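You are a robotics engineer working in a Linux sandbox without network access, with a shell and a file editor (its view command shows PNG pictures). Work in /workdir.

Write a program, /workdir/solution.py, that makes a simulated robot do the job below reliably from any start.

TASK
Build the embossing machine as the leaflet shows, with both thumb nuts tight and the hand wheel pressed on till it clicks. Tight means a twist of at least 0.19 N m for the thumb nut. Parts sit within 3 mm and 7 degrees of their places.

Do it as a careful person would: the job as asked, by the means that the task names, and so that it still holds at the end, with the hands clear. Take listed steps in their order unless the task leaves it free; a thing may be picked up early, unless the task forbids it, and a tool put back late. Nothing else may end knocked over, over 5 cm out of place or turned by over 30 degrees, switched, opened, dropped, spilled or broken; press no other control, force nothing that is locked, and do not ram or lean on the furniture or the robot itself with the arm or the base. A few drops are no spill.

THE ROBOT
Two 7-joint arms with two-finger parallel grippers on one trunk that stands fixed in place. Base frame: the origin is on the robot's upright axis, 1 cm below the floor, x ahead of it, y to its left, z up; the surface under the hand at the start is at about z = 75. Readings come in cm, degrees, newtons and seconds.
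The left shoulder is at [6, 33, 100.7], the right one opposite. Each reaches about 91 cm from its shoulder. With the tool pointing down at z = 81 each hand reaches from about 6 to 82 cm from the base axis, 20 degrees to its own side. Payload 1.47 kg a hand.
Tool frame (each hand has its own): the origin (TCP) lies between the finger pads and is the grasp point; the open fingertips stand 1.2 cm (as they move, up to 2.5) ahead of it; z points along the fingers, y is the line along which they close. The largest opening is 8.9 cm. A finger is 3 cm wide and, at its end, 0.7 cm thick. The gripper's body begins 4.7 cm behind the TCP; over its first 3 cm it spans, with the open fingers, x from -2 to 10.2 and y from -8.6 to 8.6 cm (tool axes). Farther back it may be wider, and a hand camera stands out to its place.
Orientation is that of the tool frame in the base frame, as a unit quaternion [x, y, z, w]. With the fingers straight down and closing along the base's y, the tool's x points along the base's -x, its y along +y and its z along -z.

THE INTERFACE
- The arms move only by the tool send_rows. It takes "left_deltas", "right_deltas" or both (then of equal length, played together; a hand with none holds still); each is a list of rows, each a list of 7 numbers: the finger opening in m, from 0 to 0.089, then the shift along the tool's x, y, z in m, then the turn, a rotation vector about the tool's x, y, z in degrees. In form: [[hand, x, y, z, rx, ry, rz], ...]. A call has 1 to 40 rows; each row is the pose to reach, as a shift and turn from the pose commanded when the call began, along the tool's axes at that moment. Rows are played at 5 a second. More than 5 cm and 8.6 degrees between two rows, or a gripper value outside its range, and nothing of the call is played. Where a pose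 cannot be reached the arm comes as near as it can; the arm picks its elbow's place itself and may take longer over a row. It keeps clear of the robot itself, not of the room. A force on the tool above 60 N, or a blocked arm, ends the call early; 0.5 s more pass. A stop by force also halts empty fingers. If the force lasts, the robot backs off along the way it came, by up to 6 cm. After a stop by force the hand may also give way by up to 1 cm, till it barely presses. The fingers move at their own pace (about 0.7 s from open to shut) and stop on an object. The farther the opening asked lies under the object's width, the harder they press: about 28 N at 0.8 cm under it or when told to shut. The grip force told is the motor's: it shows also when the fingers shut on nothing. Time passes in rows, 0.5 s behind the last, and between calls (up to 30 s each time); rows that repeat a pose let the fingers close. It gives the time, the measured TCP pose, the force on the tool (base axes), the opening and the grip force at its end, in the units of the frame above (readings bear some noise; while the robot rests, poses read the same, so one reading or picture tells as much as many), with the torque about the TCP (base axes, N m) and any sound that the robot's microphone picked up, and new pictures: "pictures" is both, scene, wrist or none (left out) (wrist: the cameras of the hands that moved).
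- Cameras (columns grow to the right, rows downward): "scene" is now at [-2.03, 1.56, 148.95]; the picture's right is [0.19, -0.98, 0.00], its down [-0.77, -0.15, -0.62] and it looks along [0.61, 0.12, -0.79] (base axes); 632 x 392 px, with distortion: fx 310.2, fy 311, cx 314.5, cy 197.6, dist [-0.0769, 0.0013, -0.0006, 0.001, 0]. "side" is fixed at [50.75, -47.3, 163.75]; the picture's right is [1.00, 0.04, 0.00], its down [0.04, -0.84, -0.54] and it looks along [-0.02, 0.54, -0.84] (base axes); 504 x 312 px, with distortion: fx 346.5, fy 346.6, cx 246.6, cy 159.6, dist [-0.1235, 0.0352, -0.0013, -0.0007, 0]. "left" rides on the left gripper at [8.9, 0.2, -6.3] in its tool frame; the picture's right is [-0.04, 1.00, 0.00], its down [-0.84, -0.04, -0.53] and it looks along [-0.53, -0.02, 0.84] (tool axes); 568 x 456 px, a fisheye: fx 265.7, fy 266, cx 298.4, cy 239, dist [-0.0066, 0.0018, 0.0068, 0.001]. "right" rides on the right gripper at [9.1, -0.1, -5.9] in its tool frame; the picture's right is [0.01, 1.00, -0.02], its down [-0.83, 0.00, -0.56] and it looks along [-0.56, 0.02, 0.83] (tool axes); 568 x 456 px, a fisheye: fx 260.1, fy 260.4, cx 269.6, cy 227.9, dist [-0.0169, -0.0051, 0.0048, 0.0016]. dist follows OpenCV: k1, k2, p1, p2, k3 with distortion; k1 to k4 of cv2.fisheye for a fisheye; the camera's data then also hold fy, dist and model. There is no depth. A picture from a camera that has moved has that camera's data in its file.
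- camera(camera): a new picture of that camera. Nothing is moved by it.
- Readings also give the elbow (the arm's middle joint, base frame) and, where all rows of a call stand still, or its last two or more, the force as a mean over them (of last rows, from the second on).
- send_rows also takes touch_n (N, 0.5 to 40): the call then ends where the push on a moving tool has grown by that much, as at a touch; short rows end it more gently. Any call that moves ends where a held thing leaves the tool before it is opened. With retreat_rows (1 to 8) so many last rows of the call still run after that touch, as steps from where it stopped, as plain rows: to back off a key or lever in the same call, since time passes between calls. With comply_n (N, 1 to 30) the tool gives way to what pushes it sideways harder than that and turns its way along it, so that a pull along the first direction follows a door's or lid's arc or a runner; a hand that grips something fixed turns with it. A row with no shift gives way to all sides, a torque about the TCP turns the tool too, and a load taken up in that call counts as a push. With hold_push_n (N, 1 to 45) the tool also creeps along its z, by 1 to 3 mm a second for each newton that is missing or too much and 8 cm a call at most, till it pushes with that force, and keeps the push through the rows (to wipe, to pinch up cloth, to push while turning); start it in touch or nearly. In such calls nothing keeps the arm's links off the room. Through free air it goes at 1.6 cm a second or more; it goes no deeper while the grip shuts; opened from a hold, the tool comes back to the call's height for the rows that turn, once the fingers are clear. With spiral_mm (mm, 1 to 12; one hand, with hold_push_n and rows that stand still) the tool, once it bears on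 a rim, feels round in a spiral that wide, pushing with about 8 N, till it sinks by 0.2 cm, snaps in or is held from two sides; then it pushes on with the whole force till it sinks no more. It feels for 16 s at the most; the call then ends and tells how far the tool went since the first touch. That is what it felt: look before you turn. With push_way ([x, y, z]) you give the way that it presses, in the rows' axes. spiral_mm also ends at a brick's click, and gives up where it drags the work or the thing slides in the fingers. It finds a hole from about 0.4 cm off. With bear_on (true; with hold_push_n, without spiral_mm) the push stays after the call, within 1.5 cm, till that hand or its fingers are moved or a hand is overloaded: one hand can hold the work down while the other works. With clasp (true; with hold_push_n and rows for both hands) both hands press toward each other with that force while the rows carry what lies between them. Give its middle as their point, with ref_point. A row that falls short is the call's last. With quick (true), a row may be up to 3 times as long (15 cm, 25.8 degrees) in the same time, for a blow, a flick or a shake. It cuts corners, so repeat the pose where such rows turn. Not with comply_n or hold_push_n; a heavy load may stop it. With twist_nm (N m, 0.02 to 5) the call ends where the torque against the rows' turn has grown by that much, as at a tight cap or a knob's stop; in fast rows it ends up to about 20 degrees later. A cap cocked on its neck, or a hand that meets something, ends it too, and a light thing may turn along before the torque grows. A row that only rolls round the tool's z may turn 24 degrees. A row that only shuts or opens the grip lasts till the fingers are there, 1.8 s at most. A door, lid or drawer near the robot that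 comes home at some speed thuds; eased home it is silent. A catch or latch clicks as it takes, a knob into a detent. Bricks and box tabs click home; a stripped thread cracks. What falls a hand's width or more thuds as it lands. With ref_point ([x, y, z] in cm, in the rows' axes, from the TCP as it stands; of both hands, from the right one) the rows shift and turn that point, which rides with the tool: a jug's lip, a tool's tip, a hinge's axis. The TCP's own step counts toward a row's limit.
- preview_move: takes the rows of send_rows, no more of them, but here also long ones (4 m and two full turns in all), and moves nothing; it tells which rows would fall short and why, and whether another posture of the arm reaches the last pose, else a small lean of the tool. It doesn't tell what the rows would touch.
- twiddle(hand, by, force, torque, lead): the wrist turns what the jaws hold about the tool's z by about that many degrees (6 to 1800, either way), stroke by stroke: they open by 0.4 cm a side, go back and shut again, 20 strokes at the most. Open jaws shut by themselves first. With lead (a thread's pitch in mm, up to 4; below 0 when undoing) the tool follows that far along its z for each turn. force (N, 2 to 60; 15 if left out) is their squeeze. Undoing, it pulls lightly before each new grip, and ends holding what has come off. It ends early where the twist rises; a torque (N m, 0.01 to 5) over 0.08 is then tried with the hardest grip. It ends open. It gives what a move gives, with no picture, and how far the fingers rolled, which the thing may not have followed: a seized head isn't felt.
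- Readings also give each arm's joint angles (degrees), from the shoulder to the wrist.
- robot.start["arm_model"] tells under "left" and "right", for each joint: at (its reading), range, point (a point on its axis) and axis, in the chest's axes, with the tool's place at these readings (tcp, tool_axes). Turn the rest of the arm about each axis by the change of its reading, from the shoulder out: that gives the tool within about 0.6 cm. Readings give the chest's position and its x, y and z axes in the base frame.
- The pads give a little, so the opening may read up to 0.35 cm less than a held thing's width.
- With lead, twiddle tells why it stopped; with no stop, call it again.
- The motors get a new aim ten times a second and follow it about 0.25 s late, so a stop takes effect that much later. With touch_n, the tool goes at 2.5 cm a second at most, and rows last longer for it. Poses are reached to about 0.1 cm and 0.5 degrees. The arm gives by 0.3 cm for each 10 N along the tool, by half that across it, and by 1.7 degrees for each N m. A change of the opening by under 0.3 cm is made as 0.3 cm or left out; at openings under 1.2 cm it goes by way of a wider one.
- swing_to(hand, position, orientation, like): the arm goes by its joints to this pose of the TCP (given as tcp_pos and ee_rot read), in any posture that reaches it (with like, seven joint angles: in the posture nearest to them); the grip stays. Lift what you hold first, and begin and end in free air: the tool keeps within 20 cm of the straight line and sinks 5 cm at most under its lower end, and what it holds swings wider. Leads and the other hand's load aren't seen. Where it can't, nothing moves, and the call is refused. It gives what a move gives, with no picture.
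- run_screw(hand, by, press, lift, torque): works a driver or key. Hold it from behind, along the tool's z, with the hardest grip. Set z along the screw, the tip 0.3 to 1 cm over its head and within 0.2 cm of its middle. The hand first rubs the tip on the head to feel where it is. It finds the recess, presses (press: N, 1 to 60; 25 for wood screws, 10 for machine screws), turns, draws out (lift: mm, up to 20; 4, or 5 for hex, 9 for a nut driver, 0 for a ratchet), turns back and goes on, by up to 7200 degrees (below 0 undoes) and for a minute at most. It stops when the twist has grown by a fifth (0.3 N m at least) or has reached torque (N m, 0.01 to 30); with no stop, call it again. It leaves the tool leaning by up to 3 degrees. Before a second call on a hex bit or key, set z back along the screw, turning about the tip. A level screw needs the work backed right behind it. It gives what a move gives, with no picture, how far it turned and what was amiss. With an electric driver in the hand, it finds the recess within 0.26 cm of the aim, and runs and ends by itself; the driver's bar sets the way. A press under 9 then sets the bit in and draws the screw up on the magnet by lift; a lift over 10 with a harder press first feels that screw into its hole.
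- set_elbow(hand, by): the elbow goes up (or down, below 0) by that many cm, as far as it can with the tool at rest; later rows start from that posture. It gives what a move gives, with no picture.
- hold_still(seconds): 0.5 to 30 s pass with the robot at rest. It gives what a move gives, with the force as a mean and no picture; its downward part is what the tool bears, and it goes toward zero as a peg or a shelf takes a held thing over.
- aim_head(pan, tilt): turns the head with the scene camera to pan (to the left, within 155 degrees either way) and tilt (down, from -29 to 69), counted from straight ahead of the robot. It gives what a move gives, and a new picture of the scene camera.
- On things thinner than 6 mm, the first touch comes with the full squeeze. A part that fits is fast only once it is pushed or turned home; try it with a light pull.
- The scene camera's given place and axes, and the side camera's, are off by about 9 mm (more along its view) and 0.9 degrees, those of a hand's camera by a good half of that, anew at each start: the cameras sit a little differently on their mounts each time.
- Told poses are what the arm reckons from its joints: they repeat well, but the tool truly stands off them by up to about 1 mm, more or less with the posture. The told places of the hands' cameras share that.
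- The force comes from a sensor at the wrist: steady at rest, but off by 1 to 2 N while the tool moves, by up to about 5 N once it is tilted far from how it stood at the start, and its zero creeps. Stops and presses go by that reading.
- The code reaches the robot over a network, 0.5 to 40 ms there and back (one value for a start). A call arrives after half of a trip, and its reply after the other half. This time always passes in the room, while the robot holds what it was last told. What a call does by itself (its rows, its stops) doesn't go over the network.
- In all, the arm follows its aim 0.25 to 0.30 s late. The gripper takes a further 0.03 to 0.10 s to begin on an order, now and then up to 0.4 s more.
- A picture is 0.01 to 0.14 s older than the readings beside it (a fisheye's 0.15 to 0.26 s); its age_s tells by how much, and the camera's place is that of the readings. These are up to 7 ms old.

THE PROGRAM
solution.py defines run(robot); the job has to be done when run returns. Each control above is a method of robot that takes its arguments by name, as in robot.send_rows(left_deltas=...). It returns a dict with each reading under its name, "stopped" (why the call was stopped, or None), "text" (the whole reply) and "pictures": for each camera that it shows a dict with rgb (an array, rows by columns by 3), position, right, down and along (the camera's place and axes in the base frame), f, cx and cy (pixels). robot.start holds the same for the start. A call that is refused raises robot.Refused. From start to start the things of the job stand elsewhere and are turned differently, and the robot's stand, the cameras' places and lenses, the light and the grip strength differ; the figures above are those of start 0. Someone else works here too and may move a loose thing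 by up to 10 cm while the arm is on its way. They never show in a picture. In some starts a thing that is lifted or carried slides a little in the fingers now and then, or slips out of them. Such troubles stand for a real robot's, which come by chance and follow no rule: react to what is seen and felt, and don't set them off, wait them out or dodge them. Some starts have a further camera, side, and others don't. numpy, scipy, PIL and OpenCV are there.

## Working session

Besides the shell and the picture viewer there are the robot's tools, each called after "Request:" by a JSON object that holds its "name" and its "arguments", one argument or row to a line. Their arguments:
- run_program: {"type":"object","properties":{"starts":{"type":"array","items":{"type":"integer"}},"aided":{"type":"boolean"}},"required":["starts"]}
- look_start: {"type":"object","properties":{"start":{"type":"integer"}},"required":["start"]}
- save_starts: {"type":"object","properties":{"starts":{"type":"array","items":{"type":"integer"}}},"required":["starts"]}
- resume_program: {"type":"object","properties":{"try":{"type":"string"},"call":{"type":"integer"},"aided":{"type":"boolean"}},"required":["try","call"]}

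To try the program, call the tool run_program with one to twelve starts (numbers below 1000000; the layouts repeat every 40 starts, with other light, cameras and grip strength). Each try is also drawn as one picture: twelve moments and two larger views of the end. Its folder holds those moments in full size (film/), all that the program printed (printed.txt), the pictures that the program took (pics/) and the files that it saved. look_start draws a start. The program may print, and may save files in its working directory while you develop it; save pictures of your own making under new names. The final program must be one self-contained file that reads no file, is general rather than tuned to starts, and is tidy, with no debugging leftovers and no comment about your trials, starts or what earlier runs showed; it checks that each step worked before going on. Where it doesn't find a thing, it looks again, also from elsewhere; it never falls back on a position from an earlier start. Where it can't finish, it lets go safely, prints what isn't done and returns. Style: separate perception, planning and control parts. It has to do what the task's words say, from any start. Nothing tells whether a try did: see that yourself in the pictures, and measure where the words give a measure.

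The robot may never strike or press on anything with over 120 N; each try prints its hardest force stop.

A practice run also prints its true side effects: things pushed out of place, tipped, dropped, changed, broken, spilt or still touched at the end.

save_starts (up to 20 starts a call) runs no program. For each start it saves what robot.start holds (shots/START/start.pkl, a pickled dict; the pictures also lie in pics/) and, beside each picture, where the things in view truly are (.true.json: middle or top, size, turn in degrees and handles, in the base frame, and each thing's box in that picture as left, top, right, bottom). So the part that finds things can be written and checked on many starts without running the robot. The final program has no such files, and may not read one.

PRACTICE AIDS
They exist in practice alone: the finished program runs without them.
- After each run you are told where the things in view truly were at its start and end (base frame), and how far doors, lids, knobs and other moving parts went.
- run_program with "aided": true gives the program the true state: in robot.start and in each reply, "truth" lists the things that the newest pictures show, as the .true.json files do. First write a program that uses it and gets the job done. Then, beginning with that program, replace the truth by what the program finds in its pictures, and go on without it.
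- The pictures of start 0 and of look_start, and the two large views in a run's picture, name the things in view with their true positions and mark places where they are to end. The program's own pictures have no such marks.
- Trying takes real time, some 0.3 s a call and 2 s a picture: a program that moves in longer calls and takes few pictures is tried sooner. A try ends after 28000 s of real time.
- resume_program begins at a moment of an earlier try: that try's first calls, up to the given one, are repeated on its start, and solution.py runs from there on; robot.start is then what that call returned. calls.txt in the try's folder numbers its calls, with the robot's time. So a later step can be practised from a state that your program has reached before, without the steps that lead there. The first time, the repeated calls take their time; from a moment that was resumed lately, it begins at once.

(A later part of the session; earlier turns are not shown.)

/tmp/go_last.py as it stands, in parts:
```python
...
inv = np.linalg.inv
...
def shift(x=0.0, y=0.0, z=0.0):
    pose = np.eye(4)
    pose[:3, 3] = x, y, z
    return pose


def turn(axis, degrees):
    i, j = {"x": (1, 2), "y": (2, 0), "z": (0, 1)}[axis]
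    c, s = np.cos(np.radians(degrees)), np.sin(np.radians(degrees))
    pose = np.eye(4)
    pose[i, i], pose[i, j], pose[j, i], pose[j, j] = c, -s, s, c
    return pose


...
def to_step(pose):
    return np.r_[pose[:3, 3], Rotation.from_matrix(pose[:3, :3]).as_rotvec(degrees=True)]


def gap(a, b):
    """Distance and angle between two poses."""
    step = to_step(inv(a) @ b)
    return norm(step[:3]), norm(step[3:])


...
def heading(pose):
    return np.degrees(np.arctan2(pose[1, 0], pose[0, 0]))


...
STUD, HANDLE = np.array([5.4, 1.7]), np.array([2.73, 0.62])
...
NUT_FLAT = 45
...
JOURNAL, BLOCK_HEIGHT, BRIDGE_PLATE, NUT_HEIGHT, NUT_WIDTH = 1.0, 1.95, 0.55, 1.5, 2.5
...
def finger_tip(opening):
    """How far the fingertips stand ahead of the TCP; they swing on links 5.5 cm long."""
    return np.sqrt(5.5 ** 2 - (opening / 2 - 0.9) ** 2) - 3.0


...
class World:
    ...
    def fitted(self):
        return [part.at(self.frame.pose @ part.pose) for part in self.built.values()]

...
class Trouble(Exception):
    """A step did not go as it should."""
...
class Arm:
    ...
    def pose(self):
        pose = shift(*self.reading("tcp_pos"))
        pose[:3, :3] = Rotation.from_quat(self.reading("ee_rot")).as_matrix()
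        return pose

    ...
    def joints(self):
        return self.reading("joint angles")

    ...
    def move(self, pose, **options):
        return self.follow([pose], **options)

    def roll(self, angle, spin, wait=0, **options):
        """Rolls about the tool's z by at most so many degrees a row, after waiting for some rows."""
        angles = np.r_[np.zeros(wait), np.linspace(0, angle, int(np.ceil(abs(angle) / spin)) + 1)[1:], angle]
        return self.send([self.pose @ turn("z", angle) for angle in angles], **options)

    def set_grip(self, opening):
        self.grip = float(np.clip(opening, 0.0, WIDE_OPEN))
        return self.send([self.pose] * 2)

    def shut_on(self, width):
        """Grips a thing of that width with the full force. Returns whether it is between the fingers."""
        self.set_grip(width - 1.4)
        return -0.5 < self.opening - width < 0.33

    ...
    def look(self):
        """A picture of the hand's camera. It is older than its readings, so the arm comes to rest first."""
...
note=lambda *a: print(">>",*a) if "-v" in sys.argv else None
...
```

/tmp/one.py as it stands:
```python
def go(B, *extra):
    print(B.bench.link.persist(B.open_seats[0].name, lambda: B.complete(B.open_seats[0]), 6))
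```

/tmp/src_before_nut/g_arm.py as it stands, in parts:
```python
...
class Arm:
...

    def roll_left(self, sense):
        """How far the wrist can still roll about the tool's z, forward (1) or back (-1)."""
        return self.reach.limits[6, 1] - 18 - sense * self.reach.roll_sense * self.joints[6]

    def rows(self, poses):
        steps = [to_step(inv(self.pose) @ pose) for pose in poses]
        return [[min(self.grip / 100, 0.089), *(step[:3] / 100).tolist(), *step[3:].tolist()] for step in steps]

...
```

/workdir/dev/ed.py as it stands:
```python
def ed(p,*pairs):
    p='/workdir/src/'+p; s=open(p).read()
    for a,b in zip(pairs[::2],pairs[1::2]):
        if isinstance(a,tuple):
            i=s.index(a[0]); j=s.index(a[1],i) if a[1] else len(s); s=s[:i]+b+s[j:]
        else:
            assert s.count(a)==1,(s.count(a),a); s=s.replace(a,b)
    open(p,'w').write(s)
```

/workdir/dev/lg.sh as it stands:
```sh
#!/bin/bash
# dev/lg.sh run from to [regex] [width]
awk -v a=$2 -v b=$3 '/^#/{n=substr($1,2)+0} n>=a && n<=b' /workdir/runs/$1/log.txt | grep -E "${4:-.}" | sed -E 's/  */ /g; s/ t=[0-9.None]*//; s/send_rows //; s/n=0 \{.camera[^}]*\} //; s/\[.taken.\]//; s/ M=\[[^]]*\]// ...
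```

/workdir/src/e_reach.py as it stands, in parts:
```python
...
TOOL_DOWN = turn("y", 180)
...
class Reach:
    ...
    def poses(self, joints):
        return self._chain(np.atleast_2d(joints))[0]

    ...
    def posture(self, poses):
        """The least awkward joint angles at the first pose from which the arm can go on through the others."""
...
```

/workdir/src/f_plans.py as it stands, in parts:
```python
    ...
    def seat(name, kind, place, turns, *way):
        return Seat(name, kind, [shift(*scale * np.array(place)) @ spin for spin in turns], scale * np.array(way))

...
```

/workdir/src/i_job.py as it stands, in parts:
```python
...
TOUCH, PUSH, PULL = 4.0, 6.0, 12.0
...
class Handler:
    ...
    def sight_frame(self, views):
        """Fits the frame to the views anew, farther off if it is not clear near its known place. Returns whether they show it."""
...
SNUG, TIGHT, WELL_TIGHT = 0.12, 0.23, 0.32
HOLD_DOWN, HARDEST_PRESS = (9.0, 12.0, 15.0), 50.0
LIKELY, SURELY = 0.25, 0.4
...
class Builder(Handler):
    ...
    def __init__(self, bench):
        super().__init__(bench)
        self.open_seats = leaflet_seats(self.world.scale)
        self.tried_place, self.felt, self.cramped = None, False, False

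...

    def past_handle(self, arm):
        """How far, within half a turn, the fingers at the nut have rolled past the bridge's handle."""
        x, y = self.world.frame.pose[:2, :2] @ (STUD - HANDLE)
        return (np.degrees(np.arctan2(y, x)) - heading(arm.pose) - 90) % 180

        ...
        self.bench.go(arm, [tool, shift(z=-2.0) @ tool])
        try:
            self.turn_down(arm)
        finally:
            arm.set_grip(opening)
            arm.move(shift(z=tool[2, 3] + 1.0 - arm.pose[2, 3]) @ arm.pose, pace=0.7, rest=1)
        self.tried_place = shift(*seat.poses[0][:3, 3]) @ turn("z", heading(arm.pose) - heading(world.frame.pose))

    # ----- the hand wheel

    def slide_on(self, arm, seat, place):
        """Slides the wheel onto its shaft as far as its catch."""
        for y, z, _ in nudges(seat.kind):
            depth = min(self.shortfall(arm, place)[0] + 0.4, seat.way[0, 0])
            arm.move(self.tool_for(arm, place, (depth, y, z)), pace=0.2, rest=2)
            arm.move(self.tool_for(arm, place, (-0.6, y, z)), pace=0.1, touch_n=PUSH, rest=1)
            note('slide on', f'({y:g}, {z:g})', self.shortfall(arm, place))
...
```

```bash
cd /workdir && dev/lg.sh 041_start44 418 433 . 200;  dev/lg.sh 041_start44 444 600 '>>' 160; n=$(grep -B1 "wedged" runs/041_start47/log.txt | head -1 | sed 's/^#//; s/ .*//'); dev/lg.sh 041_start47 $((n-5)) $((n+9)) . 200
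```

```text
#418 camera right view 75 
>> load 0.69 [ 0. -0. 0. 0. 0. 0.] e [0.03 0.03 0.01] yaw 4.1 tilt 1
>> frame 0.85 [ 0.01 -0.01 0. 0. 0. -0. ] e [-0.04 -0.04 -0.07] yaw -0.0 tilt 0
#419 right n=3 p=[61.96, 1.1, 90.62] F=[0.3, -0.39, -0.16] w=2.75/27.5 q=[31, 41, 0, 68, 0, 71, 74] 
>> ===== thumb nut at the wheel end hover call 419 cpu 65
#420 right n=3 p=[61.95, 1.1, 90.63] F=[0.44, -0.39, -0.08] w=2.75/28.3 q=[32, 41, 0, 69, 0, 70, 74] 
#421 right n=16 {'touch_n': 6.0} p=[61.94, 1.08, 89.43] F=[0.7, -0.3, 0.5] w=2.75/27.8 q=[32, 41, 0, 71, 0, 68, 74] ["stopped in row 11 (right hand) touch
>> lower (0, 0) [0.01 0.01 0.84]
#422 right n=2 p=[61.94, 1.07, 89.43] F=[0.7, -0.2, 0.32] w=3.55/0.1 q=[32, 41, 0, 71, 0, 68, 74] 
#423 right n=7 p=[61.93, 1.09, 92.94] F=[0.6, -0.6, -0.1] w=3.55/0.0 q=[32, 40, 0, 67, 0, 73, 74] 
#424 hold_still right n=0 {'seconds': 0.5} p=[61.92, 1.08, 92.91] F=[0.65, -0.53, -0.14] w=3.55/0.1 q=[32, 40, 0, 67, 0, 73, 74] 
#425 camera right view 76 
>> frame 0.75 [-0.01 0.02 -0. 0. 0. 0.14] e [ 0.04 0.01 -0.07] yaw -0.2 tilt 0
>> sits 0.91 [ 0.06 -0. 0.8 ] [-0.25 0.08 0.78] e [0.05 0.02 0.85] yaw 3.8 tilt 0
#426 right n=3 p=[61.93, 1.08, 91.13] F=[0.67, -0.41, -0.14] w=3.29/0.1 q=[31, 41, 0, 68, 0, 72, 74] 
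#427 right n=2 p=[61.95, 1.08, 90.97] F=[0.6, -0.4, -0.1] w=3.29/0.0 q=[32, 40, 0, 69, 0, 70, 74] 
#428 right n=12 p=[61.98, 1.13, 90.94] F=[0.3, -0.5, 0.0] w=3.29/0.1 q=[9, 46, 37, 68, -27, 74, -138] 
#429 right n=8 {'touch_n': 4.0} p=[61.93, 1.14, 89.16] F=[0.57, -0.31, 0.05] w=3.29/0.1 q=[9, 47, 37, 69, -28, 73, -137] 
#430 right n=2 p=[61.94, 1.09, 89.17] F=[0.29, -1.37, 0.36] w=2.75/27.6 q=[9, 47, 37, 68, -28, 73, -137] 
#431 right n=15 {'hold_push_n': 3.0, 'twist_nm': 0.12} p=[61.98, 1.12, 89.14] F=[0.8, -1.3, 1.3] w=2.75/28.1 q=[19, 43, 19, 69, -14, 70, -42] ['stopped in row 8 (right hand): the torque grew by the am
>> stroke 67 169 [-0.04 0.03 0.03] [ 19. -42.2] 2.75 [ 0.8 -1.3 1.3] True
#432 right n=2 p=[62.09, 1.08, 89.11] F=[2.89, 0.01, -0.3] w=3.0/0.0 q=[19, 43, 19, 69, -14, 70, -42] 
#433 right n=5 {'touch_n': 6.0} p=[62.09, 0.98, 89.12] F=[0.6, -2.7, 0.2] w=3.04/0.0 q=[19, 43, 19, 69, -14, 70, -42] ["stopped in row 3 (right hand) touch
>> wedged
>> frame 0.69 [ 1.28 -0.61 0. 0. 0. 0.8 ] e [-0.08 -0.06 -0.06] yaw -0.1 tilt 0
>> sits 0.85 [0.03 0. 0.81] [-0.51 0.59 0.09] e [ 0.01 -0.12 0.76] yaw -19.1 tilt 0
>> stroke 112 135 [-0.1 -0.03 0.07] [-3. 64.] 2.6 [ 1.6 -1.6 2.4] False
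>> stroke 112 135 [0.04 0.03 0.07] [-3.9 62.9] 2.79 [-2.4 -4. 3.6] False
>> stroke 112 135 [-0.04 0.03 0.06] [-4.7 62.8] 2.6 [-0.7 -1.3 3.4] False
>> stroke 112 135 [0.11 0.04 0.06] [-5.1 62.7] 2.79 [-3.3 -2.9 1.9] False
>> stroke 112 135 [ 0.01 -0. 0.06] [-5.5 62.7] 2.56 [ 0.3 -0.3 2.5] False
>> stroke 112 18 [ 0.07 -0.04 0.02] [ 14.7 -46.5] 2.79 [ 0.7 -1.8 0.2] True
>> frame 0.87 [-0.04 -0.02 -0.02 0. 0. -0.01] e [-0.05 -0.05 -0.05] yaw -0.1 tilt 0
>> twist 9.0 0.01 [ 0. -0.01 0.02 0.03 0.03 0.01 0.03 0.03 -0. 0.03 0.03 0.02 0.02 0.03 0.03 0.02 0.03 0.02 0.03 0.03 0.03 0.03 0.03 0.02 0.03 0.03 0.03 0.02] 1
>> frame 0.81 [ 0.01 -0. 0. 0. 0. -0.1 ] e [ 0.04 -0.02 -0.05] yaw -0.0 tilt 0
>> stroke 44 135 [ 0.02 -0.01 0.03] [-5.5 62.7] 2.79 [ 2. -2.3 2.6] False
>> stroke 43 135 [ 0. -0.01 0.03] [-5.4 63.2] 2.79 [-0.8 -1. 2.9] False
>> stroke 44 135 [-0.01 0.03 0.03] [-5.3 63. ] 2.79 [-0.3 -1.3 3.1] False
>> stroke 43 135 [-0.05 0.03 0.01] [-5.3 63.2] 2.75 [-0.8 -3. 3.7] False
>> stroke 43 136 [-0.06 0.05 0.02] [-5.3 63.3] 2.75 [-0.7 -0.9 3.2] False
>> stroke 43 135 [ 0.04 -0.03 0.03] [-5.3 63.2] 2.75 [-0.5 -1. 3.1] False
>> stroke 44 135 [-0.08 0.09 0.03] [-5.3 63.1] 2.72 [ 1.1 -2.5 3. ] False
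>> stroke 44 135 [-0.08 0.08 -0.01] [-5.3 63.2] 2.72 [-1.8 -2.9 3.2] False
>> stroke 44 135 [-0.08 0.06 0.03] [-5.4 63.2] 2.68 [ 1.7 -1.3 4.6] False
>> stroke 44 135 [-0.06 0.03 0.05] [-5.2 63. ] 2.68 [-1.8 -3.2 3.4] False
#498 right n=10 p=[51.21, 6.15, 88.32] F=[0.8, 0.0, 0.4] w=3.24/0.0 q=[19, 32, 28, 91, -16, 61, -54] 
#499 right n=8 {'touch_n': 4.0} p=[51.26, 6.17, 86.61] F=[0.57, -0.02, 0.67] w=3.24/0.0 q=[19, 33, 27, 92, -17, 59, -53] 
#500 right n=2 p=[51.24, 6.16, 86.62] F=[-0.09, -0.39, 1.04] w=2.42/28.1 q=[19, 33, 27, 92, -17, 59, -53] 
#501 right n=13 {'hold_push_n': 3.0, 'twist_nm': 0.12} p=[51.19, 6.2, 86.59] F=[-0.2, 0.4, 1.9] w=2.42/28.0 q=[34, 30, 9, 93, -5, 57, 44] ['stopped in row 8 (right hand): the torque grew by the amount
>> stroke 67 172 [ 0.05 -0.04 0.03] [ 8.7 44.4] 2.42 [-0.2 0.4 1.9] True
#502 right n=2 p=[51.2, 6.08, 86.59] F=[-0.4, -2.11, 1.34] w=2.77/0.1 q=[34, 30, 9, 93, -5, 57, 44] 
#503 right n=5 {'touch_n': 6.0} p=[51.22, 6.12, 86.66] F=[-0.4, -1.0, 0.0] w=2.81/0.0 q=[34, 30, 9, 93, -5, 57, 44] ["stopped in row 3 (right hand) touch
>> wedged
#504 right n=1 p=[51.22, 6.12, 86.64] F=[-0.6, -1.2, 2.1] w=2.81/0.0 q=[34, 30, 9, 93, -5, 57, 44] 
#505 right n=6 p=[51.24, 6.12, 86.62] F=[1.4, 0.2, 2.7] w=2.81/0.0 q=[27, 31, 16, 92, -10, 58, 2] 
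#506 right n=5 {'touch_n': 12.0} p=[51.22, 6.13, 88.29] F=[0.5, -0.2, 0.7] w=2.81/0.1 q=[27, 30, 17, 92, -9, 60, 2] 
#507 hold_still right n=0 {'seconds': 0.5} p=[51.22, 6.12, 88.24] F=[0.51, -0.19, 0.62] w=2.81/0.0 q=[27, 30, 17, 92, -9, 60, 2] 
#508 camera right view 85 
>> frame 0.04 [-0.15 -0.22 -0. 0. 0. -0.81] e [ 2.66 -3.08 -0.08] yaw 41.0 tilt 0
>> frame moved? 0.87 [ 2.52 -3.23 -0. 0. 0. 40.55] e [-0. -0.06 -0.07] yaw -0.3 tilt 0
#509 right n=2 p=[50.82, 6.13, 88.3] F=[0.8, 0.0, 0.3] w=3.12/0.0 q=[27, 30, 17, 92, -9, 60, 2] 
#510 right n=6 p=[50.82, 6.09, 88.33] F=[0.2, -0.2, 1.0] w=3.12/0.1 q=[16, 32, 32, 92, -19, 61, -82] 
#511 right n=8 {'touch_n': 4.0} p=[50.91, 6.06, 86.64] F=[0.45, 0.12, 0.58] w=3.12/0.1 q=[15, 33, 32, 93, -20, 59, -82] 
#512 right n=2 p=[50.9, 6.04, 86.64] F=[0.05, -0.23, 0.67] w=2.42/27.7 q=[15, 33, 32, 93, -20, 59, -81] 
```

```bash
cd /workdir && sed -n 1,150p src/b_shapes.py
```

```text
# The kit's measures at scale 1. The scale itself is measured in the pictures.
DECK, UPRIGHT_IN, UPRIGHT_OUT, SLOT_FOOT, UPRIGHT_TOP, STUD_TOP = 1.62, 5.0, 5.8, 3.95, 10.0, 11.8
STUD, HANDLE = np.array([5.4, 1.7]), np.array([2.73, 0.62])
POCKET_Y = 5.4
NUT_FLAT = 45
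BOARD = 0.6
JOURNAL, BLOCK_HEIGHT, BRIDGE_PLATE, NUT_HEIGHT, NUT_WIDTH = 1.0, 1.95, 0.55, 1.5, 2.5
LONG_SHAFT_END, SHORT_SHAFT_END, HUB_END = 8.2, 6.75, -2.25
BLOCK_SEAT, FLANGE_FACE, GEAR_FACE = 5.125, -0.175, 6.62
ROLLER_BOARD_KINDS = ("long roller", "short roller", "bridge")
COLOURS = {"frame": "purple", "wheel": "purple", "block": "brass", "nut": "dark", "roller board": "dark",
           "fittings board": "dark", "bridge": "white", "platform": "white"}
# Marks of eight points that look dark, then eight that look lighter.
NUT_TOP_MARK = lathe("z", ((NUT_HEIGHT, 0.1), (NUT_HEIGHT, 0.65)), sides=8)
NUT_COLLAR_MARK = lathe("z", ((0, 0.1), (0, 0.52)), sides=8)
GEAR_MARK = lathe("x", ((-6.27, 1.1), (6.3, 0.25)), sides=8)
# The ways in which a part can lie on level ground, the upright one first.
RESTS = {"block": [np.eye(4), turn("y", -90), turn("y", 90), turn("y", 25.6) @ turn("x", 90)],
         "nut": [np.eye(4), turn("x", 90), turn("x", 180)],
         "platform": [np.eye(4), turn("x", 90), turn("y", 90), turn("x", 180)],
         "bridge": [np.eye(4), turn("x", 139)],
         "wheel": [np.eye(4), turn("y", -39), turn("y", -90), turn("y", 113)],
         **dict.fromkeys(("long roller", "short roller"), [np.eye(4)])}


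def frame_solids():
    solids = [box((-7.15, 7.15), (-8.66, 8.66), (0.0, DECK))]
    prong = ((0.55, SLOT_FOOT), (2.6, SLOT_FOOT), (2.6, UPRIGHT_TOP), (0.75, UPRIGHT_TOP), (0.55, UPRIGHT_TOP - 0.42))
    for a in (-1, 1):
        upright, rim = (a * UPRIGHT_IN, a * UPRIGHT_OUT), (DECK, DECK + 0.55)
        solids.append(box(upright, (-2.6, 2.6), (DECK, SLOT_FOOT)))
        solids.append(lathe("z", ((UPRIGHT_TOP, 0.3), (STUD_TOP - 0.2, 0.3), (STUD_TOP, 0.12)), a * STUD, 12))
        for b in (-1, 1):
            solids.append(np.array([(x, b * y, z) for x in upright for y, z in prong]))
            solids.append(box((b * 4.08, b * 4.38), a * POCKET_Y + np.array([-2.58, 2.58]), rim))
            solids.append(box((-4.38, 4.38), a * POCKET_Y + b * np.array([2.58, 2.88]), rim))
    return solids


def roller_solids(shaft_end):
    pieces = ((-4.39, 4.39, 1.3, 32), (-6.75, shaft_end, 0.5, 16), (-GEAR_FACE, -5.92, 1.5, 20), (6.04, 6.62, 0.7, 20))
    return [lathe("x", ((a, radius), (b, radius)), sides=sides) for a, b, radius, sides in pieces]


def wheel_solids():
    return [lathe("x", ((HUB_END, 1.0), (-0.5, 1.0))),
            lathe("x", ((-0.5, 2.4), (-0.3, 2.6), (0.5, 2.6), (0.7, 2.4)), sides=36),
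            lathe("x", ((0.7, 0.47), (2.23, 0.47)), (0.0, -1.82), 12)]


def roller_board_solids():
    cradles = [box((x - 0.4, x + 0.4), (y + side * 1.2, y + side * 1.8), (BOARD, 2.2))
               for x in (-3.4, 3.4) for y in (-7.55, -0.9) for side in (-1, 1)]
    rails = [box((x - 0.4, x + 0.4), (4.1, 9.1), (BOARD, 1.4)) for x in (-3.0, 3.0)]
    return [box((-9.0, 9.0), (-11.0, 11.0), (0.05, BOARD))] + cradles + rails


def fittings_board_solids():
    pegs = [lathe("z", ((BOARD, 0.24), (1.4, 0.24)), (x, -4.0), 12) for x in (2.5, 7.5)]
    return [box((-10.5, 10.5), (-11.0, 11.0), (0.05, BOARD)), box((-8.6, -7.85), (-4.5, -2.5), (BOARD, 5.2))] + pegs


@lru_cache(None)
def kit_shape(kind):
    if kind == "bridge":
        solids = [box((-6.6, 6.6), (-2.7, 2.7), (0, BRIDGE_PLATE)), box(*zip(-HANDLE, HANDLE), (BRIDGE_PLATE, 2.38))]
        return Shape(solids, 0.25, [(np.r_[a * STUD, BRIDGE_PLATE], 0.35) for a in (-1, 1)])
    if kind == "nut":
        collar, knob = lathe("z", ((0, 0.7), (0.4, 0.7))), lathe("z", ((0.4, 1.3), (NUT_HEIGHT, 1.3)))
        return Shape([collar, knob], 0.15, [(np.r_[0, 0, NUT_HEIGHT], 0.33), (np.zeros(3), 0.33, -1.0)])
    if kind == "shaft end":
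        shape = Shape([lathe("x", ((SHORT_SHAFT_END, 0.5), (LONG_SHAFT_END, 0.5)), sides=16)], 0.1)
        shape.sharp[:] = False
        shape.watched = shape.points[:, 0] > SHORT_SHAFT_END + 0.3
        return shape
    solids, spacing = {
        "frame": (frame_solids(), 0.3),
        "long roller": (roller_solids(LONG_SHAFT_END), 0.25),
        "short roller": (roller_solids(SHORT_SHAFT_END), 0.25),
        "block": ([box((-0.675, -0.18), (-0.89, 0.89), (0.05, 1.9)), box((-0.18, 0.675), (-0.48, 0.48), (0.05, 1.9))], 0.1),
        "platform": ([box((-3.99, 3.99), (-2.48, 2.48), (3.62, 3.97))]
                     + [box((a * 3.49, a * 3.99), (-2.48, 2.48), (0.05, 3.62)) for a in (-1, 1)], 0.25),
        "wheel": (wheel_solids(), 0.25),
        "roller board": (roller_board_solids(), 0.5),
        "fittings board": (fittings_board_solids(), 0.5),
        "leaflet": ([np.vstack([box((-21, 21), (-9.65, 4.2), (0,)), box((-21, 21), (3.6, 4.2), (26.4,))])], 1.0),
    }[kind]
    return Shape(solids, spacing)


def symmetries(kind, scale):
    """The turns after which a part looks the same."""
    if kind == "block":
        return [np.eye(4), shift(z=BLOCK_HEIGHT * scale) @ turn("x", 180)]
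    if kind == "nut":
        return [turn("z", yaw) for yaw in range(0, 360, NUT_FLAT)]
    if kind.endswith("roller"):
        return [turn("x", roll) for roll in range(-30, 31, 15)]
    return [turn("x", roll) for roll in range(0, 360, 30)] if kind == "wheel" else [np.eye(4), turn("z", 180)]


def laid_flat(part, level):
    """The part as it comes to lie on that level, on the face that is nearest to being down."""
    poses = [part.pose @ inv(same) for same in symmetries(part.kind, part.scale)]
    pose, up = max(((pose, pose[:3, :3] @ rest[2, :3]) for rest in RESTS[part.kind] for pose in poses), key=lambda way: round(way[1][2], 6))
    righting = unit(np.cross(up, (0, 0, 1))) * np.degrees(np.arccos(min(up[2], 1.0)))
    return part.at(set_on(part, np.r_[part.middle[:2], level], from_step(np.r_[0, 0, 0, righting]) @ pose))


def finger_tip(opening):
    """How far the fingertips stand ahead of the TCP; they swing on links 5.5 cm long."""
    return np.sqrt(5.5 ** 2 - (opening / 2 - 0.9) ** 2) - 3.0


@lru_cache(None)
def pads_shape(opening):
    """The outline of the fingers' ends."""
    tip, solids = finger_tip(opening), []
    for side in (-1, 1):
        inner, outer, rib = side * (opening / 2 + np.array([0.02, 0.7, 1.35]))
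        solids.append(np.vstack([box((-1.45, 1.45), (inner,), (tip - 3.9, tip - 0.07)),
                                 box((-1.62, 1.62), (outer,), (tip - 3.9, tip - 0.18))]))
        solids.append(box((-0.87, 0.87), ((inner + outer) / 2, rib), (tip - 3.9, tip - 1.15)))
    shape = Shape(solids, 0.12)
    shape.sharp[:] = False
    shape.watched = shape.points[:, 2] > tip - 3.2
    return shape


@lru_cache(None)
def hand_shape(opening, with_camera=True):
    """Fingers, links, housing, wrist, camera and bracket, in the tool's axes."""
    tip = finger_tip(opening)
    solids = [np.vstack([box((-2.2, 2.2), (-5.0, 5.0), (-4.7,)), box((-3.7, 3.7), (-4.4, 4.4), (-15.0,))]),
              lathe("z", ((-15.0, 4.5), (-30.0, 5.5)), sides=8)]
    if with_camera:
        solids.append(box((7.5, 11.0), (-1.7, 1.7), (-9.2, -4.5)))
        solids.append(np.vstack([box((8.6,), (-0.8, 0.8), (-9.2, -6.0)), box((2.0,), (-0.8, 0.8), (-12.9, -6.0))]))
    for side in (-1, 1):
        def outward(*offsets):
            return side * (opening / 2 + np.array(offsets))
        solids.append(box((-1.52, 1.52), outward(0.0, 0.75), (tip - 4.0, tip)))
        solids.append(box((-0.9, 0.9), outward(0.3, 1.38), (tip - 4.0, tip - 1.05)))
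        solids.append(np.vstack([box((-1.55, 1.55), outward(0.45, 1.5), (tip - 3.8,)),
                                 box((-1.55, 1.55), (side * 1.4, side * 2.6), (-7.3,))]))
        solids.append(np.vstack([box((-0.8, 0.8), outward(0.6, 1.4), (tip - 3.8,)),
                                 box((-0.8, 0.8), outward(1.0, 4.6), (tip - 6.4, tip - 7.6))]))
    return Shape(solids, 0.5)
```

```bash
cd /workdir && cp -r src /tmp/src_before_strokes && PYTHONPATH=dev python - <<'EOF'
from ed import ed
ed('i_job.py',
('''    def past_handle(self, arm):''', '''    # ----- the hand wheel'''),
'''    def past_handle(self, tool):
        """How far, within half a turn, the fingers at the nut have rolled past the bridge's handle."""
        x, y = self.world.frame.pose[:2, :2] @ (STUD - HANDLE)
        return (np.degrees(np.arctan2(y, x)) - heading(tool) - 90) % 180

    def round_nut(self, yaw):
        """The tool's pose, with that heading, in which the fingertips stand round the nut's top once it is down."""
        nut = self.world.fitted[-1]
        return shift(*nut.pose[:3, 3]) @ shift(z=1.02 + finger_tip(NUT_WIDTH * nut.scale)) @ turn("z", yaw + 180) @ TOOL_DOWN

    def grip_nut(self, arm):
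        """Winds the open fingers back by whole flats and grips the nut. Returns what the twist read before they shut."""
        arm.roll(-NUT_FLAT * ((self.past_handle(arm.pose) - STROKE_START) // NUT_FLAT), 22)
        tool, idle = self.round_nut(heading(arm.pose)), arm.twist
        arm.move(tool, pace=0.4, touch_n=TOUCH, rest=2)
        idle = (idle + arm.twist) / 2
        if gap(arm.pose, tool)[0] > 0.3 or not arm.shut_on(NUT_WIDTH * self.world.scale):
            raise Trouble("the fingers missed the nut")
        return idle

    def release_nut(self, arm):
        arm.set_grip(NUT_WIDTH * self.world.scale + 0.8)

    def run_down(self, arm):
        """Turns the nut stroke by stroke until a light twist stops the wrist."""
        for _ in range(60):
            self.grip_nut(arm)
            start = arm.pose
            reply = arm.roll(STROKE_END - self.past_handle(start), 18, hold_push_n=3.0, twist_nm=SNUG)
            stopped = "torque" in (reply["stopped"] or "") and start[2, 3] - arm.pose[2, 3] < 0.6
            note('stroke', round(self.past_handle(start)), round(self.past_handle(arm.pose)), to_step(inv(start) @ arm.pose)[:3], arm.joints[[2, 6]], arm.opening, arm.force, stopped)
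            self.release_nut(arm)
            if stopped:
                return
        raise Trouble("the nut does not come down")

    def twist_on(self, arm, push):
        """Turns the nut on in small steps while the twist grows, pressing down so that the frame does not turn along.

        Returns the greatest twist that two steps in a row have shown.
        """
        self.sight_frame([arm.look()])
        idle = self.grip_nut(arm)
        height, twists, held = arm.pose[2, 3], [0.0], [0.0]
        while self.past_handle(arm.pose) < STROKE_END - 3 and max(held) < WELL_TIGHT:
            arm.roll(2.5, 2.5, wait=0 if twists[1:] else 4, hold_push_n=push)
            if height - arm.pose[2, 3] > 0.6:
                break
            twists.append(arm.twist - idle)
            held.append(np.mean(twists[-2:]))
            if max(held) >= SNUG and len(held) - np.argmax(held) > 5:
                break
        note('twist', push, round(idle, 2), np.array(twists[1:]), round(self.past_handle(arm.pose)), round(height - arm.pose[2, 3], 2), arm.opening)
        self.release_nut(arm)
        return max(held)

    def turn_down(self, arm):
        """Runs the nut down and tightens it."""
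        for _ in range(3):
            self.run_down(arm)
            twist = 0.0
            for push, enough in zip(HOLD_DOWN, np.linspace(WELL_TIGHT, TIGHT, len(HOLD_DOWN))):
                twist = max(twist, self.twist_on(arm, push))
                if twist >= enough:
                    print(f"The nut is tightened to {twist:.2f} N m.")
                    return
                if twist < SNUG:
                    break
        raise Trouble("the nut does not tighten")

    def fasten(self, seat):
        """Screws down the nut that sits on its stud."""
        def effort(arm, way):
            return arm.reach.posture(way)[1] + np.dot(gap(arm.pose, way[0]), (0.05, 0.003))

        world, ways = self.world, []
        for flat in range(0, 360, NUT_FLAT):
            tool = self.round_nut(heading(world.fitted[-1].pose) + flat)
            if 0 <= (past := self.past_handle(tool) - STROKE_START) < NUT_FLAT:
                ways.append([shift(z=2.2) @ tool] + [tool @ turn("z", roll - past) for roll in (0, 60, 120)])
        arm, way = min(itertools.product(self.bench.arms.values(), ways), key=lambda pair: effort(*pair))
        self.release_nut(arm)
        self.bench.go(arm, way)
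        try:
            self.turn_down(arm)
        finally:
            self.release_nut(arm)
            arm.move(shift(z=way[0][2, 3] + 1.0 - arm.pose[2, 3]) @ arm.pose, pace=0.7, rest=1)
        self.sight_frame([arm.look()])
        self.tried_place = shift(*seat.poses[0][:3, 3]) @ turn("z", heading(arm.pose) - heading(world.frame.pose))

''',
'''HOLD_DOWN, HARDEST_PRESS''', '''# A finger could jam between a nut and the bridge's handle, so they keep within these angles past the handle.
STROKE_START, STROKE_END = 41, 135
HOLD_DOWN, HARDEST_PRESS''')
EOF
dev/resume.sh 041_start44 $(grep "===== thumb nut at the wheel end call" runs/041_start44/log.txt | head -1 | awk '{print $(NF-2)}') /tmp/one.py;  grep "===== thumb nut at the wheel end call" runs/041_start44/log.txt
```

```text
>> ===== thumb nut at the wheel end call 396 cpu 63
>> ===== thumb nut at the wheel end call 443 cpu 68
```

Request:
{"name": "resume_program", "arguments": {
  "try": "041_start44",
  "call": 396,
  "aided": true
}}

```text
start 44: the program ran to its end; ended at 1112 s after 202 calls; force stops 0; side effects: none; picture: runs/043_start44/film.png
truly, at the start (base frame, cm): long roller middle [51.7, 30.6, 77.5], turned 177.0 degrees; short roller middle [58.5, 31.0, 77.5], turned 177.0 degrees; top bridge middle [67.0, 31.3, 77.4], turned -109.0 degrees; bearing block middle [47.9, -17.0, 76.3], turned 64.0 degrees; bearing block middle [60.4, -23.2, 76.3], turned 26.0 degrees; bearing block middle [52.3, -31.8, 76.3], turned -157.0 degrees; bearing block middle [59.3, -28.7, 76.3], turned 174.0 degrees; feed platform middle [61.8, -14.8, 77.1], turned 114.0 degrees; feed platform middle [67.9, -26.6, 77.4], turned -38.0 degrees; thumb nut middle [55.3, -25.8, 76.1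], turned 175.0 degrees; thumb nut middle [56.5, -32.0, 76.1], turned -175.0 degrees; hand wheel middle [52.9, -20.0, 78.7], turned 100.0 degrees; fittings board middle [57.5, -24.9, 77.4], turned -80.0 degrees; embosser frame middle [56.6, 3.5, 80.8], turned -43.0 degrees; roller board middle [59.4, 30.7, 75.9], turned -93.0 degrees
truly, at the end (base frame, cm): long roller middle [57.1, 3.2, 79.5], turned -133.0 degrees; short roller middle [56.5, 3.7, 82.5], turned -133.0 degrees; top bridge middle [56.7, 3.5, 86.4], turned -43.0 degrees; bearing block middle [52.9, 7.1, 84.0], turned 136.0 degrees; bearing block middle [52.8, 7.1, 81.0], turned 136.0 degrees; bearing block middle [60.5, 0.0, 84.0], turned -42.0 degrees; bearing block middle [60.5, -0.1, 81.0], turned -46.0 degrees; feed platform middle [61.8, -14.8, 77.1], turned 114.0 degrees; feed platform middle [67.9, -26.6, 77.4], turned -38.0 degrees; thumb nut middle [51.4, 6.1, 86.5], turned 126.0 degrees; thumb nut middle [61.9, 1.0, 86.5], turned -90.0 degrees; hand wheel middle [52.9, -20.0, 78.7], turned 100.0 degrees; embosser frame middle [56.7, 3.5, 80.8], turned -43.0 degrees; embosser leaflet middle [87.7, -1.0, 88.0], turned -113.0 degrees; fittings board middle [57.5, -24.9, 77.4], turned -80.0 degrees; roller board middle [59.4, 30.7, 75.9], turned -93.0 degrees
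The nut is tightened to 0.35 N m.
True
```

```bash
cd /workdir && dev/lg.sh 043_start44 420 440 . 160;  dev/lg.sh 043_start44 440 700 '>>' 200
```

```text
#420 right n=3 p=[61.99, 1.13, 90.64] F=[0.52, -0.22, -0.23] w=2.75/27.5 q=[32, 41, 0, 68, 0, 71, 74] 
>> ===== thumb nut at the wheel end hover call 420 cpu 3
#421 right n=3 p=[61.87, 1.11, 90.66] F=[0.57, -0.28, -0.28] w=2.75/27.7 q=[32, 40, 0, 70, 0, 70, 74] 
#422 right n=16 {'touch_n': 6.0} p=[61.87, 1.06, 89.35] F=[0.5, -0.4, 0.6] w=2.75/27.7 q=[32, 41, 0, 71, 0, 68, 74] ["stopped in row 12 (right hand) touch
>> lower (0, 0) [-0.04 -0.04 0.76]
#423 right n=2 p=[61.88, 1.06, 89.35] F=[0.67, -0.34, 0.27] w=3.55/0.0 q=[32, 41, 0, 71, 0, 68, 74] 
#424 right n=7 p=[61.89, 1.04, 92.84] F=[0.6, -0.3, -0.2] w=3.55/0.0 q=[32, 40, 0, 67, 0, 73, 74] 
#425 hold_still right n=0 {'seconds': 0.5} p=[61.89, 1.04, 92.82] F=[0.64, -0.33, -0.29] w=3.55/0.1 q=[32, 40, 0, 67, 0, 73, 74] 
#426 camera right view 5 
>> frame 0.79 [-0.03 0.02 0. 0. 0. -0.08] e [-0.02 -0.04 -0.07] yaw 0.0 tilt 0
>> sits 0.95 [ 0.05 -0. 0.81] [-0.08 -0.32 1.24] e [ 0.05 -0.08 0.85] yaw 4.0 tilt 0
#427 right n=2 p=[61.89, 1.04, 92.82] F=[0.63, -0.35, -0.3] w=3.29/0.1 q=[32, 40, 0, 67, 0, 73, 74] 
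#428 right n=10 p=[61.9, 1.11, 91.36] F=[0.59, -0.48, -0.04] w=3.29/0.1 q=[27, 41, 7, 68, -5, 72, 32] 
#429 right n=1 p=[61.91, 1.1, 91.37] F=[0.34, -0.42, 0.07] w=3.29/0.1 q=[27, 41, 7, 68, -5, 72, 32] 
#430 right n=8 {'touch_n': 4.0} p=[61.89, 1.13, 89.17] F=[0.62, -0.29, 0.05] w=3.29/0.1 q=[27, 42, 7, 70, -5, 69, 32] 
#431 right n=2 p=[61.93, 1.04, 89.21] F=[0.26, -1.67, 0.47] w=2.75/27.9 q=[27, 42, 7, 70, -5, 69, 32] 
#432 right n=5 {'hold_push_n': 3.0, 'twist_nm': 0.12} p=[61.93, 1.04, 89.19] F=[-1.3, -3.7, 3.3] w=2.75/27.8 q=[35, 41, -5, 70, 4, 69, 95] 
>> stroke 67 135 [ 0. -0. 0.02] [-5.1 95.3] 2.75 [-1.3 -3.7 3.3] False
#433 right n=2 p=[61.93, 1.04, 89.19] F=[0.61, -0.21, 0.15] w=3.36/0.1 q=[35, 41, -5, 70, 4, 69, 95] 
#434 right n=6 p=[61.99, 1.11, 89.05] F=[0.7, -0.2, -0.1] w=3.36/0.1 q=[24, 42, 11, 70, -8, 68, 11] 
#435 right n=3 {'touch_n': 4.0} p=[61.87, 1.12, 89.16] F=[0.76, -0.31, -0.18] w=3.36/0.1 q=[24, 41, 11, 71, -8, 68, 11] 
#436 right n=2 p=[61.92, 1.02, 89.17] F=[0.92, -1.86, 0.03] w=2.75/27.2 q=[24, 41, 11, 71, -8, 68, 11] 
#437 right n=7 {'hold_push_n': 3.0, 'twist_nm': 0.12} p=[61.93, 1.04, 89.14] F=[3.0, -2.5, 2.0] w=2.75/28.1 q=[35, 41, -5, 70, 4, 69, 95] 
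>> stroke 45 135 [ 0.02 -0.01 0.03] [-5.4 95.3] 2.75 [ 3. -2.5 2. ] False
#438 right n=2 p=[61.84, 1.12, 88.86] F=[0.83, -0.83, 0.34] w=3.36/0.1 q=[35, 41, -5, 71, 4, 68, 95] 
#439 right n=6 p=[61.9, 1.05, 88.87] F=[0.3, -0.2, -0.1] w=3.36/0.1 q=[25, 42, 10, 71, -7, 68, 11] 
#440 right n=3 {'touch_n': 4.0} p=[61.9, 1.18, 89.2] F=[0.51, -0.36, -0.14] w=3.36/0.0 q=[25, 42, 10, 71, -7, 68, 11] 
>> stroke 45 135 [-0.01 0.02 0.02] [-5.7 95.1] 2.75 [ 3.5 -2. 1.6] False
>> stroke 45 135 [-0. 0. 0.03] [-5.9 94.8] 2.75 [-1.2 -3.8 2.9] False
>> stroke 45 135 [-0.01 0.02 0.03] [-6.3 95.5] 2.75 [-1. -3. 2.9] False
>> stroke 45 135 [-0.11 0.07 0. ] [-6.5 95.2] 2.75 [-2.2 -3.8 3.7] False
>> stroke 45 135 [ 0.02 -0. 0.03] [-6.5 94.7] 2.75 [-1.4 -3.8 2.8] False
>> stroke 45 135 [-0. 0.01 0.02] [-6.7 94.7] 2.75 [-1.6 -3.8 3.1] False
>> stroke 45 135 [-0.02 0.01 0.05] [-6.8 94.9] 2.75 [-1.5 -3.5 3.2] False
>> stroke 45 135 [-0.01 -0. 0.02] [-6.9 95.1] 2.75 [-1.6 -1.4 4.2] False
>> stroke 45 135 [-0.01 -0. 0.03] [-7. 94.9] 2.75 [-0.2 -1.1 2.8] False
>> stroke 45 135 [-0.03 0.03 0.02] [-7. 94.7] 2.75 [-1.7 -4. 3. ] False
>> stroke 45 135 [-0.01 0.01 0.03] [-6.9 94.4] 2.75 [-1.6 -3.8 3. ] False
>> stroke 45 135 [-0.1 0.1 0.02] [-7.1 94.5] 2.75 [-3.2 -5. 2.3] False
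>> stroke 45 135 [-0.12 0.07 0.01] [-7.2 94.6] 2.75 [-1.7 -5.2 3.4] False
>> stroke 45 135 [0.02 0.01 0.03] [-7.3 94.8] 2.75 [-0.5 -3.7 3.1] False
>> stroke 45 135 [-0.02 0.02 0.03] [-7.2 94.6] 2.75 [-0.9 -1.7 3. ] False
>> stroke 45 135 [ 0.08 -0.06 0.01] [-7.3 94.8] 2.75 [-0.1 -1.8 3. ] False
>> stroke 45 135 [-0.02 0.02 0.03] [-7.3 94.8] 2.75 [ 0.1 -1.1 3.3] False
>> stroke 45 135 [0. 0. 0.02] [-7.4 94.8] 2.75 [-0.5 -3.4 1.7] False
>> stroke 45 135 [-0.02 0.01 0.02] [-7.3 94.2] 2.75 [ 0. -3.4 3.2] False
>> stroke 45 135 [-0.03 0.04 0.03] [-7.3 94.3] 2.75 [-2. -4.3 3.3] False
>> stroke 45 135 [ 0.03 -0.03 0.02] [-7.3 94.6] 2.75 [-0.3 -1.3 3.1] False
>> stroke 45 135 [-0.08 0.08 0.03] [-7.3 94.4] 2.75 [-2.6 -5.3 2.4] False
>> stroke 45 135 [-0.07 0.08 0.03] [-7.5 94.9] 2.75 [-0.8 -3.8 3.2] False
>> stroke 45 135 [ 0.03 -0.01 0.03] [-7.3 94.5] 2.75 [-1.8 -4. 3.3] False
>> stroke 45 135 [0.01 0.01 0.03] [-7.4 94.9] 2.75 [ 2.7 -0.2 3.4] False
>> stroke 45 135 [-0.01 0.02 0.03] [-7.5 94.9] 2.75 [-0.5 -1.2 3.1] False
>> stroke 45 59 [-0. 0.01 -0. ] [ 6. 24.] 2.75 [ 1.6 -2.1 0.3] True
>> frame 0.81 [ 0.07 0.02 -0. 0. 0. -0.08] e [ 0.05 -0.06 -0.07] yaw 0.1 tilt 0
>> twist 9.0 -0.0 [0.12 0.21 0.21 0.2 0.23 0.11 0.1 0.13 0.29 0.33 0.28 0.31 0.38] 91 0.09 2.56
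>> frame 0.78 [-0.05 -0.01 -0. 0. 0. -0.07] e [ 0.1 -0.05 -0.07] yaw 0.2 tilt 0
>> frame 0.77 [ 0.01 0.01 -0. 0. 0. 0. ] e [ 0.09 -0.06 -0.07] yaw 0.2 tilt 0
>> sits 0.74 [0.05 0. 0.07] [0.84 0.21 0.46] e [ 0.02 -0.08 0.05] yaw 23.0 tilt 0
```

```bash
cd /workdir && grep -n "cramped\|roll_left" src/*.py; PYTHONPATH=dev python - <<'EOF'
from ed import ed
ed('i_job.py', 'self.tried_place, self.felt, self.cramped = None, False, False', 'self.tried_place, self.felt = None, False')
ed('g_arm.py', ('    def roll_left(self, sense):', '    def rows(self'), '')
EOF
dev/build.sh; python dev/lint.py solution.py | grep -v "unused local"
```

```text
src/g_arm.py:83:    def roll_left(self, sense):
src/i_job.py:218:        self.tried_place, self.felt, self.cramped = None, False, False
unused: []
attrs? {'SOLVED', 'SWIVELS'}
```

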